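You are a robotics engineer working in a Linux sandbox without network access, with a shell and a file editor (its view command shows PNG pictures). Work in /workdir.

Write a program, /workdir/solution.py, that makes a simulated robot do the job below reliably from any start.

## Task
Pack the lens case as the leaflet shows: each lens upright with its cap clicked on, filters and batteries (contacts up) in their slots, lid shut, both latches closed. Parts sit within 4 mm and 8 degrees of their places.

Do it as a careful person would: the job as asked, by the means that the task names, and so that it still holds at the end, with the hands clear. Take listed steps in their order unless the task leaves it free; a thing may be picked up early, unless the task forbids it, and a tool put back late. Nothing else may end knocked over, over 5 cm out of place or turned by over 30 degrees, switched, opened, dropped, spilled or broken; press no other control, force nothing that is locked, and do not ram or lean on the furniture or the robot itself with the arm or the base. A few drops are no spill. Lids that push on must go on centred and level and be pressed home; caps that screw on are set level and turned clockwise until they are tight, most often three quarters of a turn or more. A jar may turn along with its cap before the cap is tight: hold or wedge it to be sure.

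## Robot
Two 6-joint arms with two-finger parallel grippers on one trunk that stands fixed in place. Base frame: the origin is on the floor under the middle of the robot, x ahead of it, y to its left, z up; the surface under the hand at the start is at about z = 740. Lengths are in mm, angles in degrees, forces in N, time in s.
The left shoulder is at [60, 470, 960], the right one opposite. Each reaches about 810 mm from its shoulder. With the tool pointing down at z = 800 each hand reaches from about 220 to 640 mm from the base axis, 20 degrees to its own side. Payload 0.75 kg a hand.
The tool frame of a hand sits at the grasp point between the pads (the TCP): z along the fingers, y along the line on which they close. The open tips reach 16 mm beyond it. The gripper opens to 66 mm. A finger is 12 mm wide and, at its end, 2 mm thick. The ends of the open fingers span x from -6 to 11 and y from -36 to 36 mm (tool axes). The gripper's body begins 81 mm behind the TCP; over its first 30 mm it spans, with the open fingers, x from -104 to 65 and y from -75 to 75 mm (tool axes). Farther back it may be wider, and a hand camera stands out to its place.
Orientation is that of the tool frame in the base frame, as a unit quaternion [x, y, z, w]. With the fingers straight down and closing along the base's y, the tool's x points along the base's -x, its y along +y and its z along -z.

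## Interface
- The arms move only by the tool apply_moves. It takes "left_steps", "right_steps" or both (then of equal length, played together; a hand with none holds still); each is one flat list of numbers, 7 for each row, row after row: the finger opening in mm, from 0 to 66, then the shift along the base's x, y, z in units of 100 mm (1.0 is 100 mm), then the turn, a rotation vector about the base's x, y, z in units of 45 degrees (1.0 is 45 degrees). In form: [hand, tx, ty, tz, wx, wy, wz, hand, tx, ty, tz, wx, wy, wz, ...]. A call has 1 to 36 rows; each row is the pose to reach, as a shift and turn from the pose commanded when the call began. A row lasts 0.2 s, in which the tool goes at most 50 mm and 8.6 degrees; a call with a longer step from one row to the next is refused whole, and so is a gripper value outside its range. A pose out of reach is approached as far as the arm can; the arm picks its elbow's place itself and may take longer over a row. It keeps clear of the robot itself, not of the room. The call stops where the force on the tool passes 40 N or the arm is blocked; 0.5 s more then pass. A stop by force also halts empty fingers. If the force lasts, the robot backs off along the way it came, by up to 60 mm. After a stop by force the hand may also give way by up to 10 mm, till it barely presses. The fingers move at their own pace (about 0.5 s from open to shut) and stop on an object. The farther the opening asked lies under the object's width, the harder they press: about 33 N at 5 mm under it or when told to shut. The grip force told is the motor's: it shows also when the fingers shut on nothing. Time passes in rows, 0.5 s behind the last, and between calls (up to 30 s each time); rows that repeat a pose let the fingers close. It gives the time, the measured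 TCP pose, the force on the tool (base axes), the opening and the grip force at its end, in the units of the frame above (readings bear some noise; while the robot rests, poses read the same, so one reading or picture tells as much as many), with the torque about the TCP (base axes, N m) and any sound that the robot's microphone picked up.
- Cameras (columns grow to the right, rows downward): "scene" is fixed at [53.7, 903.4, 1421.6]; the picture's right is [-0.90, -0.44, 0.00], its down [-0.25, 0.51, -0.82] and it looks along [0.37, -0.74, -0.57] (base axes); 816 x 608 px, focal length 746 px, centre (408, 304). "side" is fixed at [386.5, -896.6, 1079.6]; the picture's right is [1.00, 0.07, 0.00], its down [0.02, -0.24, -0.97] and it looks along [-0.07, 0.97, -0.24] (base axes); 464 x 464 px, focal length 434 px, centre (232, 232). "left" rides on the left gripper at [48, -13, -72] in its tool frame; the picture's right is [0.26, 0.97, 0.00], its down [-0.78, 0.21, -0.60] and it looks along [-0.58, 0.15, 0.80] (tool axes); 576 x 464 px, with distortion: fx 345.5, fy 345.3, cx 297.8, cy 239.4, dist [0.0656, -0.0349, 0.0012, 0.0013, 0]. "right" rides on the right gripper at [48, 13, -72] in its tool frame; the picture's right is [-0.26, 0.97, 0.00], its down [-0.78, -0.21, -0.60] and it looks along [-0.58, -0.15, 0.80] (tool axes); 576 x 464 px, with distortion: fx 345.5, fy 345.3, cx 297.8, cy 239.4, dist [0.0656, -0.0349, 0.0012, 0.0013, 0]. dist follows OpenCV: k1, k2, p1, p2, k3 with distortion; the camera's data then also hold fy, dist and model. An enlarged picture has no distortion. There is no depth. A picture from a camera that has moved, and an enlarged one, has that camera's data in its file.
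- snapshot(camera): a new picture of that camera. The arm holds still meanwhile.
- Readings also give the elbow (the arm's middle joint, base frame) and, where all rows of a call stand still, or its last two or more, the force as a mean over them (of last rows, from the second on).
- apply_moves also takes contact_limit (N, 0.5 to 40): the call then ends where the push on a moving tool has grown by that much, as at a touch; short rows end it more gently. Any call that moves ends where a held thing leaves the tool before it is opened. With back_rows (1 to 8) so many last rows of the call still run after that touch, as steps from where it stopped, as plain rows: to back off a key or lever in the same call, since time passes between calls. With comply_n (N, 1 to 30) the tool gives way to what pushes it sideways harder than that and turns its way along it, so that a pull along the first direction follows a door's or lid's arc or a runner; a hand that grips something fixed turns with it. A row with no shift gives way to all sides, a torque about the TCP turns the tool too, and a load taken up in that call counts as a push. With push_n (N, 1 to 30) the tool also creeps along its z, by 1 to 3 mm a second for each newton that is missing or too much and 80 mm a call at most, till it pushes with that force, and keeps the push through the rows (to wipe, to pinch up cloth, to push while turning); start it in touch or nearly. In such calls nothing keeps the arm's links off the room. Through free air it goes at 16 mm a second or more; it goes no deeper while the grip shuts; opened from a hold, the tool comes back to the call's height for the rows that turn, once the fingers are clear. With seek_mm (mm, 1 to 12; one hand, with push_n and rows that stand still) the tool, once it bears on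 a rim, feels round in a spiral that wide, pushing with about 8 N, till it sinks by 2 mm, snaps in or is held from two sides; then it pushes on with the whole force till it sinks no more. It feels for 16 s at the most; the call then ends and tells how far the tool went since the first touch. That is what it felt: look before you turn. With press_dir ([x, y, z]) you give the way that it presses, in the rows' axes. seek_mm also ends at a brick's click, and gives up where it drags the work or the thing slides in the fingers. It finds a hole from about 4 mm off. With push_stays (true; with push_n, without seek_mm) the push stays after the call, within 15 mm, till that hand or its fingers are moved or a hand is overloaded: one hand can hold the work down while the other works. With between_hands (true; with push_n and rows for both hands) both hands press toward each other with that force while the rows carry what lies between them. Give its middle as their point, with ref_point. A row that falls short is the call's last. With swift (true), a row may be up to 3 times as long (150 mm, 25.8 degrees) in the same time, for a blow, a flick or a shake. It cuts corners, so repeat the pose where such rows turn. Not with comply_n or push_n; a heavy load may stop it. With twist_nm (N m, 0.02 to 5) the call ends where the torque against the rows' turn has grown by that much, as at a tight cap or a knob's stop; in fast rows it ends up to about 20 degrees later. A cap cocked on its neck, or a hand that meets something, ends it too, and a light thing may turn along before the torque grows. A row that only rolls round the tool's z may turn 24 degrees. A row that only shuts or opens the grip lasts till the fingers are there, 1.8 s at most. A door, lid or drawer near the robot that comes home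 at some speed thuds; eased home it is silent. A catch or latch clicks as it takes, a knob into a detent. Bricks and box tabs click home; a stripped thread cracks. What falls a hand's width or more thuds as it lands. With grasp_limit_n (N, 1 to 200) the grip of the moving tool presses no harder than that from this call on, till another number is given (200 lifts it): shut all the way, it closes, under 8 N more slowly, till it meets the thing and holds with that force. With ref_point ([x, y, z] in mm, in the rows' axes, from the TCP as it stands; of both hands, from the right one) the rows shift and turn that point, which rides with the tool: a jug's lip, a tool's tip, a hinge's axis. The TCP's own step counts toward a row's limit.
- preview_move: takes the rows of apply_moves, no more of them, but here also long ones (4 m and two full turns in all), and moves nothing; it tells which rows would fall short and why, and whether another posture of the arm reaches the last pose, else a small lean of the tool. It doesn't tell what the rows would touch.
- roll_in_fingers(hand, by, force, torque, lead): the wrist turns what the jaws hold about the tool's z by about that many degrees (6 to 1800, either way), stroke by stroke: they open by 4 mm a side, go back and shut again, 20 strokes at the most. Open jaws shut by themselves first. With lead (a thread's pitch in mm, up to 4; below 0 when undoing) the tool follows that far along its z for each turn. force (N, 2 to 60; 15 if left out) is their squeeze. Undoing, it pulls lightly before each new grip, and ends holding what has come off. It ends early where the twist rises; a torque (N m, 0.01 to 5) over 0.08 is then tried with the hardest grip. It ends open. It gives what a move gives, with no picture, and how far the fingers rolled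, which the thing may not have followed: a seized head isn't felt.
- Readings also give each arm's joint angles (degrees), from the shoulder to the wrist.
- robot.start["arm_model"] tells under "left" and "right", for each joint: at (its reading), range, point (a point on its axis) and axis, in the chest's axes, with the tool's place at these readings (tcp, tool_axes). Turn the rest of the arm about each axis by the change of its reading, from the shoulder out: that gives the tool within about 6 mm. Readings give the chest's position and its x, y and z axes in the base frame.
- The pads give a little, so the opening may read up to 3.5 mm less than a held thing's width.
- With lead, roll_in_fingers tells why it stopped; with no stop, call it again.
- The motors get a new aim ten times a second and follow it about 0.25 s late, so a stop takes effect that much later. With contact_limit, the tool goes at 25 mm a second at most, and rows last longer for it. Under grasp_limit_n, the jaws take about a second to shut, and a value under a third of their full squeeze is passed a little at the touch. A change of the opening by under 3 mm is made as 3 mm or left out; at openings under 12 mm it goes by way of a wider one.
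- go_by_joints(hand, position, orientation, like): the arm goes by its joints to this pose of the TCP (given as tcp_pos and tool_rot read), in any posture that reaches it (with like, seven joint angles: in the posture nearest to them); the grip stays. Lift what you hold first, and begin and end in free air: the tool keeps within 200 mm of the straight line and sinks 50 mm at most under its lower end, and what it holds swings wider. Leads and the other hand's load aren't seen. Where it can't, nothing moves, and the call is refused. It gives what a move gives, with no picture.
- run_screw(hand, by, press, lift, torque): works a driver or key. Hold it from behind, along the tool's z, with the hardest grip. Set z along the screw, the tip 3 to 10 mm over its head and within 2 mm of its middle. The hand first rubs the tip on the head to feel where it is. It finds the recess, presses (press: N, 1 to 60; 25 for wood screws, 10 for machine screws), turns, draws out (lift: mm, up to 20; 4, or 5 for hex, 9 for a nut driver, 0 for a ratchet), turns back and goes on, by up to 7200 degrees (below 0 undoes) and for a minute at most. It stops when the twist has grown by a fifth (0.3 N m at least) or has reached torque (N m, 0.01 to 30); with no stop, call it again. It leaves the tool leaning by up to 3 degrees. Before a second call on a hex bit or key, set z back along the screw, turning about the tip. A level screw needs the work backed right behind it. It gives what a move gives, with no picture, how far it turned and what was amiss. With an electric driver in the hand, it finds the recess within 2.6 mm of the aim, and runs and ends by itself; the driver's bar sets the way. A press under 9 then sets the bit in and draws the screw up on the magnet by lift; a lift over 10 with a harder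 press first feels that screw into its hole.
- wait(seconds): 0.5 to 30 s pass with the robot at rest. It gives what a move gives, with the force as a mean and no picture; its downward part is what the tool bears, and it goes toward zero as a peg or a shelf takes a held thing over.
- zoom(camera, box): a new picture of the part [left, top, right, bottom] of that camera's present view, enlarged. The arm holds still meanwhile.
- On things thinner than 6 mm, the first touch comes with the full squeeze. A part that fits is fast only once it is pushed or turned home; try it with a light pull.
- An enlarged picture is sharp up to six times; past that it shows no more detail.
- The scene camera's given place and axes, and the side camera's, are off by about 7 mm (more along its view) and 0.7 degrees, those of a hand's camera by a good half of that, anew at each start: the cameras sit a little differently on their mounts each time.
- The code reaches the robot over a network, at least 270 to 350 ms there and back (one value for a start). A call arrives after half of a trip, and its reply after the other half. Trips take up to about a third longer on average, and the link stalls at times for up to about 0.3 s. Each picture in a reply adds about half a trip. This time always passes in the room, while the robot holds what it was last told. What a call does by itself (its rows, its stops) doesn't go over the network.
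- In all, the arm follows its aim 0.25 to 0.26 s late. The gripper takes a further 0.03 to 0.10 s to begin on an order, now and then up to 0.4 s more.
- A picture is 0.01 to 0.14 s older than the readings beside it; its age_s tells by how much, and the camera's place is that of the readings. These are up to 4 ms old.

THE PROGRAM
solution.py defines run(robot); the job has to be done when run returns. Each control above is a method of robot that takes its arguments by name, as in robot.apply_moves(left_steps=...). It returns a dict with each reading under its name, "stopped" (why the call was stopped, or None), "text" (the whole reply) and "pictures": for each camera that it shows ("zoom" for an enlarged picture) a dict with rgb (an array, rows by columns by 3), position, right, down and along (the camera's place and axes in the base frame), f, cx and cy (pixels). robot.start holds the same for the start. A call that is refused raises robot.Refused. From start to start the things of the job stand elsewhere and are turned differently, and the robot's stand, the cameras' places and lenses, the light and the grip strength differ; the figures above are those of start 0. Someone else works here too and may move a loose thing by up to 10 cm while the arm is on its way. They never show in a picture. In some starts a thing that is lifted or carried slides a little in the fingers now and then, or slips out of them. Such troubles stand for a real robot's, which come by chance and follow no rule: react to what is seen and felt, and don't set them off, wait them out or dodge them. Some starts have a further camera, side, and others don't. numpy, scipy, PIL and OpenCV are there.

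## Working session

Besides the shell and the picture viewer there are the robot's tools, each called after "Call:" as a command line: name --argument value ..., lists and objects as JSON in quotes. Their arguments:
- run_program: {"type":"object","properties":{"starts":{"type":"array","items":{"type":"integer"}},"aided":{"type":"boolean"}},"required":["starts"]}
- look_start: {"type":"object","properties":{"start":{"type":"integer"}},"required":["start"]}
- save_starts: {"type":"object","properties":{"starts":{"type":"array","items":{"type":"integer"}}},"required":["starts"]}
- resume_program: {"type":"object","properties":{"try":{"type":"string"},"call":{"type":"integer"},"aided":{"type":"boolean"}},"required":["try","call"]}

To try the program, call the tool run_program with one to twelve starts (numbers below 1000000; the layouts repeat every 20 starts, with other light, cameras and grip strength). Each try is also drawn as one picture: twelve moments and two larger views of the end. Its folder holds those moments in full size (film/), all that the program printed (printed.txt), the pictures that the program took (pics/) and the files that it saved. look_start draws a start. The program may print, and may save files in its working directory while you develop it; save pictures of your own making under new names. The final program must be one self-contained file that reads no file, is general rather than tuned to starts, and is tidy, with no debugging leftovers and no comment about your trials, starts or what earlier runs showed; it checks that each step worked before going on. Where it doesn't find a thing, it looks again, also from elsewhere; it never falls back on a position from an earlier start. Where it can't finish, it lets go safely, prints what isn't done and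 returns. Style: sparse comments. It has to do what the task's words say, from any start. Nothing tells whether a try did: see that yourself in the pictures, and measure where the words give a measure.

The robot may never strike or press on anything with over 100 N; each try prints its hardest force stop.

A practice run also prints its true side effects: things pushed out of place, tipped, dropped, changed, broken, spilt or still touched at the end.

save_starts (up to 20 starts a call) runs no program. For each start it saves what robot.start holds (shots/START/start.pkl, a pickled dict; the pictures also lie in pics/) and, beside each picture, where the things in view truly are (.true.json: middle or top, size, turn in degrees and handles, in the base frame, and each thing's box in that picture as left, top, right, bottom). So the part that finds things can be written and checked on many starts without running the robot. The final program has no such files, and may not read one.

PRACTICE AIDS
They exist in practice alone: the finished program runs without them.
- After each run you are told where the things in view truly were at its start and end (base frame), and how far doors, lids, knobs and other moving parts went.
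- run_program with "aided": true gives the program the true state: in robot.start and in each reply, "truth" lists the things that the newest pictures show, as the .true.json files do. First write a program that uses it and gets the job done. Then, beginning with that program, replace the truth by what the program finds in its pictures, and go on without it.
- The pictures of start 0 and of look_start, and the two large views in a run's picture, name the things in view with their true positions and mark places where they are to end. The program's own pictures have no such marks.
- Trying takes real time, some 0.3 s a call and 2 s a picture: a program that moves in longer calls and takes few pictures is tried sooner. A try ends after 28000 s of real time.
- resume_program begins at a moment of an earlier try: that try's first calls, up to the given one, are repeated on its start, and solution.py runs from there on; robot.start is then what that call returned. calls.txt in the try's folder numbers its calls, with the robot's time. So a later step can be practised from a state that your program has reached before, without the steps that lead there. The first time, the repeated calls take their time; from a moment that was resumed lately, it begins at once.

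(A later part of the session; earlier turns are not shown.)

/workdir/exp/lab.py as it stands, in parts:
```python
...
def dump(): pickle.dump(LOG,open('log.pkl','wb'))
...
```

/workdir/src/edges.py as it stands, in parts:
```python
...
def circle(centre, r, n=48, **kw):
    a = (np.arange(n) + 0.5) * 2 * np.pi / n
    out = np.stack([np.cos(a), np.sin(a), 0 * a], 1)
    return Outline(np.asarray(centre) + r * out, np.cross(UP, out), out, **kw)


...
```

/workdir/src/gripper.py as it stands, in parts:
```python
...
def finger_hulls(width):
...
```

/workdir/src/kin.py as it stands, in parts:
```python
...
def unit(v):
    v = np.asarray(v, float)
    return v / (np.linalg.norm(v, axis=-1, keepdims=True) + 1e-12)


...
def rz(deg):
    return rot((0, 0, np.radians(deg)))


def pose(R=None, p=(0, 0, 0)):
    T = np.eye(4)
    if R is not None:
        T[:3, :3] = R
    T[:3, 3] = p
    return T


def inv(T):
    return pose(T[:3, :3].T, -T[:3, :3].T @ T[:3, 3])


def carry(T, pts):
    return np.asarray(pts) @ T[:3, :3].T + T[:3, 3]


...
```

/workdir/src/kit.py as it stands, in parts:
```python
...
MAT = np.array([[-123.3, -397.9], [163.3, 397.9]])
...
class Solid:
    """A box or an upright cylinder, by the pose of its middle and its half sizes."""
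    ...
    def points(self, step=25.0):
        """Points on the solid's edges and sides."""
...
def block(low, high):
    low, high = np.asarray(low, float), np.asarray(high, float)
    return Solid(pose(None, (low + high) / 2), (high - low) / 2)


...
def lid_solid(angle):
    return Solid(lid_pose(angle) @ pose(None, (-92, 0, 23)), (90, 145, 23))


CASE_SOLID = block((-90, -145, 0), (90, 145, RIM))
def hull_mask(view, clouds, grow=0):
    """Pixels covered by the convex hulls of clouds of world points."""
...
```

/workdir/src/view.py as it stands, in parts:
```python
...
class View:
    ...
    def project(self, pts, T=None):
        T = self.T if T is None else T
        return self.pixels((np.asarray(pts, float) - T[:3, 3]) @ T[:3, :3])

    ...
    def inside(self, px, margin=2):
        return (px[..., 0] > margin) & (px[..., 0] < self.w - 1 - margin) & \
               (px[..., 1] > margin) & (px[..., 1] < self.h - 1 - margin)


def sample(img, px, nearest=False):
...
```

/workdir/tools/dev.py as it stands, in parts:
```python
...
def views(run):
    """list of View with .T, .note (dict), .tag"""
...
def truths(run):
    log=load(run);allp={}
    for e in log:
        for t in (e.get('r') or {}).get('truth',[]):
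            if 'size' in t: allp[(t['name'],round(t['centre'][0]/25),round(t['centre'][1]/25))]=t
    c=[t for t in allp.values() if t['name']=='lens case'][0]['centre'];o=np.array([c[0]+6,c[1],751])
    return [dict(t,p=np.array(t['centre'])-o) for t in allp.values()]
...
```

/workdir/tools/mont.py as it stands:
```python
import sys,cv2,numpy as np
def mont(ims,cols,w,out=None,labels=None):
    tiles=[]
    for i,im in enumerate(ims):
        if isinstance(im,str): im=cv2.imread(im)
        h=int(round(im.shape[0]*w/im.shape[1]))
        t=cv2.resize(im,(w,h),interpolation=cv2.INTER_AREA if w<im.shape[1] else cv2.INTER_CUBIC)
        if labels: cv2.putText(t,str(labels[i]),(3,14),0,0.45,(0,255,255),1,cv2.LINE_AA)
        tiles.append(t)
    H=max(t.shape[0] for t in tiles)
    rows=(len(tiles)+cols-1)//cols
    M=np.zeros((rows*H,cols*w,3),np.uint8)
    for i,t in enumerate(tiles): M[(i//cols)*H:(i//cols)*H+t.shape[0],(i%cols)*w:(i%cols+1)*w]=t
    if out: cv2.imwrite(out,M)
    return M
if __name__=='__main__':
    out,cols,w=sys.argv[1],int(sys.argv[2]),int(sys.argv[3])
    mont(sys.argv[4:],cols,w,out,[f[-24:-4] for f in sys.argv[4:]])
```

View /workdir/tmp/m.png

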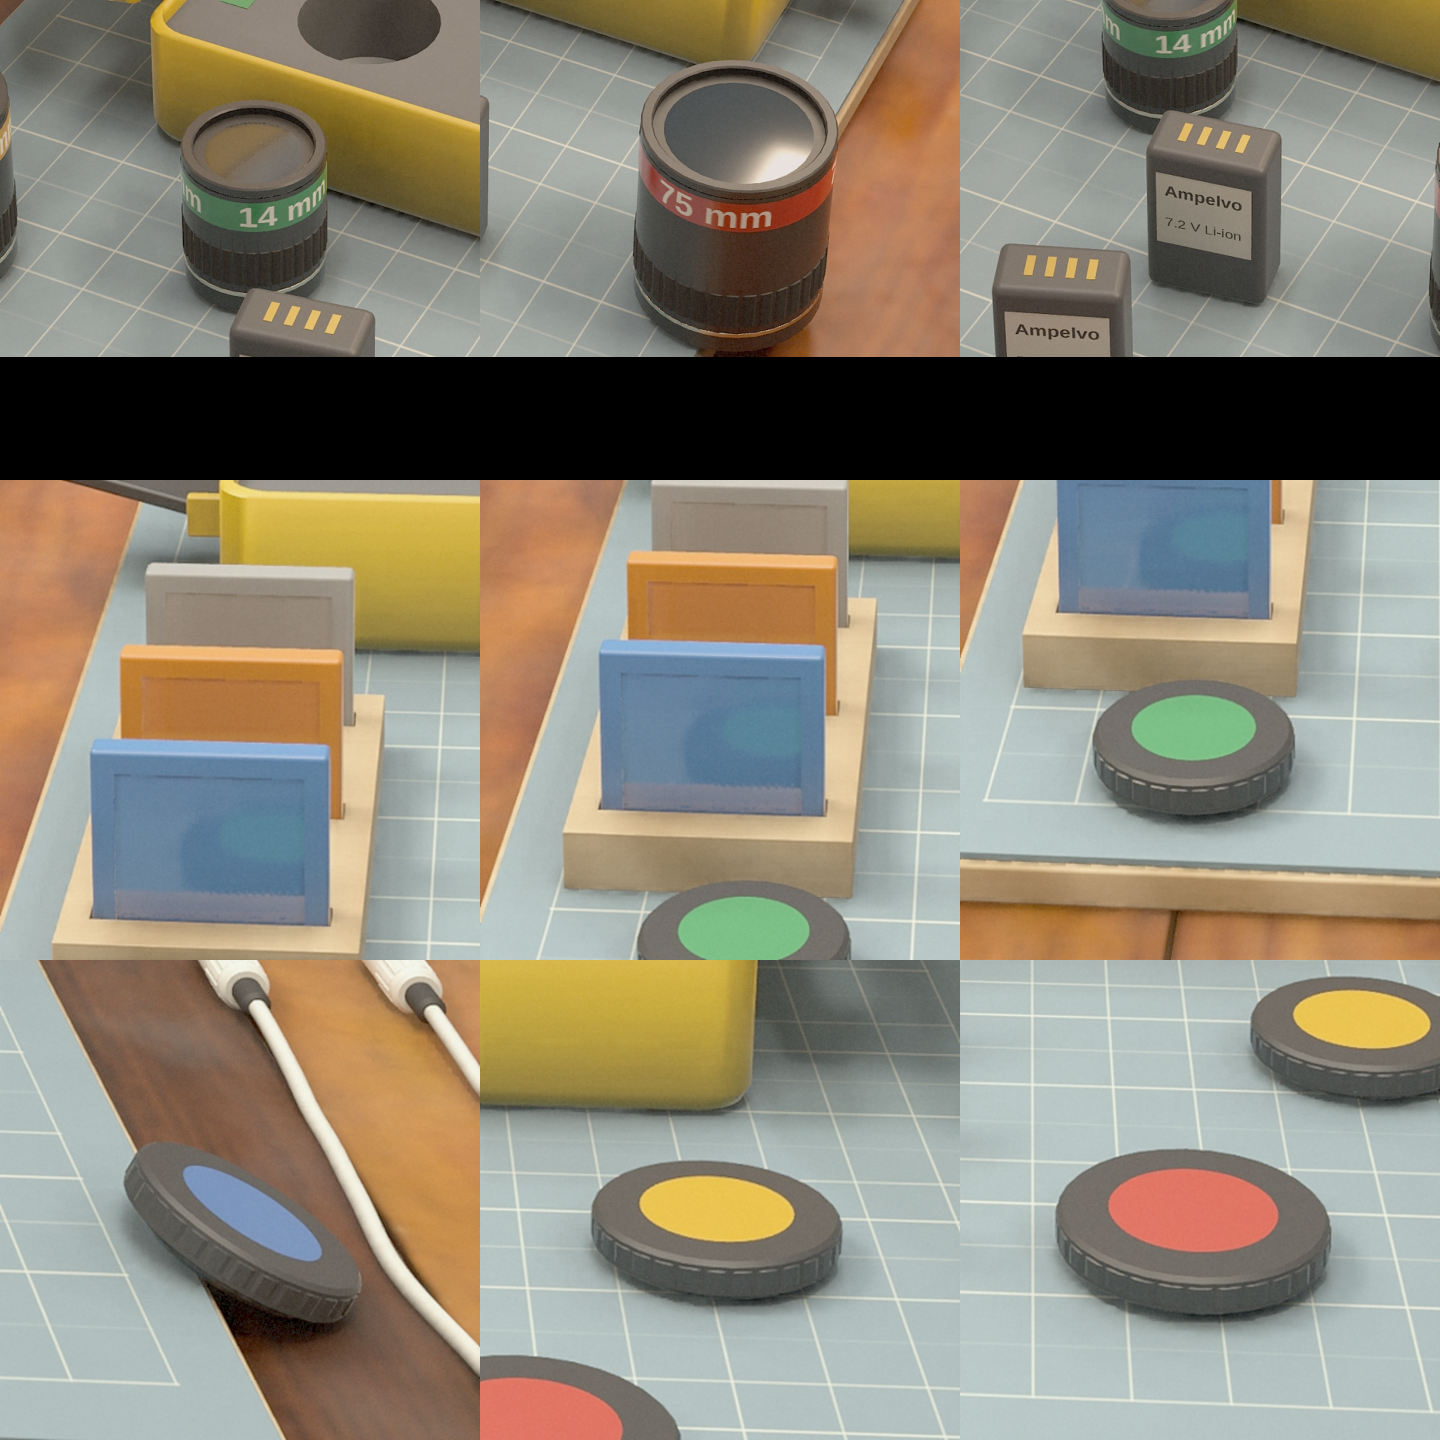

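```bash
cd /workdir; cat > tmp/t3.py <<'EOF'
exec(open('/workdir/tools/dev.py').read())
from gripper import *
import collections
S=collections.defaultdict(list)
rng=np.random.default_rng(0)
col={'wide':'green','normal':'blue','portrait':'yellow','long':'red'}
for s in (7,11,6,16,17,8):
    TT=[t for t in truths(f'022_start{s}') if any(k in t['name'] for k in('lens','batt','filter')) and 'case' not in t['name']]
    ms=[]
    for v in views(f'022_start{s}'):
        tool=v.T@inv(v.mount)
        fing=hull_mask(v,[carry(tool,c) for c in finger_hulls(v.width)],5)
        sol=[Solid(pose(None,t['p']),[max(t['size'])*.6]*3) for t in TT]
        allm=fing|hull_mask(v,[x.points() for x in sol]+[CASE_SOLID.points(),lid_solid(100).points(),block((-112,-345,0),(-38,-185,16)).points()],3)
        def get(P,mask):
            px=v.project(P);k=v.inside(px)&(sample(mask,px,True)==0);return sample(v.img,px)[k]
        P=np.c_[rng.uniform(MAT[0]+3,MAT[1]-3,(4000,2)),np.zeros(4000)];c=get(P,allm)
        if len(c)<60: continue
        m=np.median(c,0);ms.append(m.round().astype(int).tolist());S['mat']+=list(c[:100]/m)
        P=np.c_[rng.uniform((-180,-410),(230,600),(3000,2)),np.full(3000,-11)];P=P[(P[:,0]<-135)|(P[:,0]>175)&(P[:,1]<100)|(P[:,1]>410)&(P[:,0]<170)];S['wood']+=list(get(P,allm)[:100]/m)
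        S['foam']+=list(get(np.c_[rng.uniform(-20,-8,50),rng.uniform(-130,130,50),np.full(50,40)],fing|hull_mask(v,[lid_solid(100).points()]))/m)
        S['rack']+=list(get(np.c_[rng.uniform(-100,-50,20),rng.uniform(-245,-235,20),np.full(20,14)],fing)/m) if v.name=='amber filter' else []
        for t in TT:
            if t['tilt']: continue
            r=t['size'][0]/2;top=t['p']+(0,0,t['size'][2]/2);n=t['name'].split()
            if v.T[1,3]*top[1]<0 or abs(v.T[1,3])<120: continue
            if n[-1]=='cap':
                S['disc '+col[n[0]]]+=list(get(circle(top,r*.3,8).P,fing)/m);S['captop']+=list(get(circle(top,r*.78,8).P,fing)/m)
            elif n[-1]=='lens':
                S['glass']+=list(get(circle(top-(0,0,3),r*.45,8).P,fing)/m);S['lenstop']+=list(get(circle(top,r*.86,8).P,fing)/m)
                for z,name in ((9,'band '+col[n[0]]),(28,'side')):
                    o=circle(top-(0,0,z),r-.5,40);k=np.sum(unit(v.T[:3,3]-o.P)*o.out,1)>0.3;S[name]+=list(get(o.P[k],fing)/m)
            elif n[-1]=='filter': S['filter '+n[0]]+=list(get(top+np.outer(np.linspace(-20,20,8),X),fing)/m)
            else:
                T=pose(rz(t['yaw']),top);S['batt top']+=list(get(carry(T,[(7.5,y,0) for y in (-10,0,10)]),fing)/m)
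                S['contact']+=list(get(carry(T,[(0,y,0) for y in (-9,-3,3,9)]),fing)/m)
                for sg in (1,-1):
                    if unit(v.T[:3,3]-top)@T[:3,0]*sg>.25: S['label%d'%sg]+=list(get(carry(T,[(10.5*sg,y,-22) for y in (-10,0,10)]),fing)/m)
    print(s,ms[:3],ms[-3:])
pickle.dump(dict(S),open('tmp/colours.pkl','wb'))
for k,c in sorted(S.items()):
    c=np.array(c)+0.02
    if not len(c): continue
    f=np.c_[np.log(c[:,0]/c[:,1]),np.log(c[:,2]/c[:,1]),np.log(c.mean(1))]
    print(f'{k:16s}{len(c):6d}',*[np.percentile(f[:,j],[5,25,50,75,95]) for j in range(3)])
EOF
python3 tmp/t3.py
```

```text
7 [[118, 127, 112], [104, 112, 100], [120, 130, 116]] [[122, 122, 107], [112, 111, 99], [135, 135, 120]]
11 [[107, 123, 116], [115, 134, 126], [118, 135, 126]] [[119, 135, 123], [119, 135, 123], [129, 145, 133]]
6 [[120, 136, 130], [125, 143, 137], [112, 128, 122]] [[126, 137, 124], [132, 143, 127], [131, 142, 130]]
16 [[147, 163, 155], [120, 133, 127], [105, 116, 111]] [[90, 100, 94], [94, 105, 99], [110, 123, 117]]
17 [[113, 128, 123], [110, 126, 121], [107, 121, 116]] [[110, 127, 123], [83, 94, 90], [107, 123, 119]]
8 [[156, 174, 169], [143, 163, 161], [144, 162, 159]] [[129, 139, 134], [145, 152, 147], [70, 75, 69]]
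band blue           29 [-0.27 -0.11 -0.06 -0.01  0.05] [0.07 0.16 0.19 0.24 0.37] [-0.73 -0.66 -0.55 -0.44 -0.29]
band green          41 [-0.49 -0.35 -0.21 -0.15 -0.08] [-0.43 -0.37 -0.29 -0.25 -0.21] [-1.07 -0.93 -0.79 -0.65 -0.49]
band red           127 [0.38 0.55 0.69 0.92 1.22] [-0.24 -0.13 -0.1  -0.07 -0.04] [-0.95 -0.77 -0.62 -0.4  -0.18]
band yellow         45 [0.23 0.28 0.37 0.42 0.48] [-0.97 -0.65 -0.53 -0.33 -0.24] [-0.57 -0.48 -0.41 -0.26 -0.13]
batt top           140 [0.18 0.19 0.2  0.22 0.34] [-0.16 -0.11 -0.09 -0.08 -0.06] [-0.79 -0.69 -0.55 -0.38 -0.23]
captop             706 [0.19 0.2  0.21 0.22 0.23] [-0.13 -0.12 -0.1  -0.09 -0.07] [-0.91 -0.72 -0.63 -0.55 -0.43]
contact            193 [0.14 0.24 0.35 0.38 0.42] [-0.94 -0.7  -0.62 -0.54 -0.04] [-0.36 -0.12  0.18  0.35  0.68]
disc blue          208 [-0.21 -0.15 -0.1  -0.07  0.04] [0.25 0.33 0.36 0.39 0.43] [-0.34 -0.24 -0.16 -0.09  0.08]
disc green         114 [-0.47 -0.38 -0.31 -0.28 -0.22] [-0.56 -0.5  -0.47 -0.45 -0.4 ] [-0.38 -0.31 -0.24 -0.16 -0.02]
disc red           234 [0.88 0.95 0.99 1.03 1.1 ] [-0.2  -0.19 -0.18 -0.17 -0.15] [-0.27 -0.14 -0.1  -0.06 -0.01]
disc yellow        167 [0.38 0.44 0.47 0.49 0.51] [-1.45 -1.11 -0.93 -0.81 -0.67] [-0.08 -0.02  0.06  0.11  0.29]
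filter amber       193 [0.39 0.57 0.66 0.7  0.75] [-1.03 -0.8  -0.67 -0.52 -0.35] [-0.06  0.04  0.12  0.2   0.32]
filter daylight    169 [-0.19 -0.15 -0.1  -0.05  0.03] [0.2  0.26 0.29 0.32 0.34] [-0.13 -0.01  0.06  0.13  0.27]
filter dense       137 [0.16 0.17 0.18 0.19 0.2 ] [-0.1  -0.09 -0.08 -0.08 -0.07] [0.01 0.12 0.18 0.26 0.37]
foam              1108 [0.16 0.17 0.18 0.19 0.19] [-0.1  -0.08 -0.08 -0.07 -0.04] [-0.48 -0.4  -0.36 -0.32 -0.23]
glass              385 [-0.19 -0.11 -0.03  0.06  0.16] [-0.05  0.03  0.07  0.09  0.12] [-1.56 -1.35 -1.21 -1.    0.7 ]
label-1             43 [0.19 0.2  0.21 0.22 0.27] [-0.19 -0.17 -0.16 -0.15 -0.13] [-0.79 -0.41 -0.23  0.09  0.28]
label1              51 [0.16 0.18 0.2  0.21 0.28] [-0.19 -0.17 -0.15 -0.13 -0.11] [-0.39 -0.31 -0.19 -0.1   0.11]
lenstop            384 [0.18 0.2  0.21 0.22 0.26] [-0.2  -0.14 -0.11 -0.09 -0.06] [-1.6  -1.16 -0.9  -0.6  -0.34]
mat              11960 [-0.02 -0.01  0.    0.02  0.06] [-0.05 -0.01 -0.    0.01  0.02] [-0.34 -0.05  0.02  0.07  0.18]
rack                40 [0.33 0.35 0.37 0.38 0.39] [-0.38 -0.36 -0.35 -0.34 -0.33] [-0.11 -0.04  0.02  0.13  0.3 ]
side               256 [-0.01  0.02  0.04  0.09  0.15] [-0.16 -0.08 -0.04 -0.02  0.01] [-2.04 -1.66 -1.44 -1.26 -1.07]
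wood              9287 [0.43 0.71 0.78 0.84 0.92] [-1.3  -0.99 -0.79 -0.54 -0.21] [-1.04 -0.61 -0.46 -0.35 -0.12]
```

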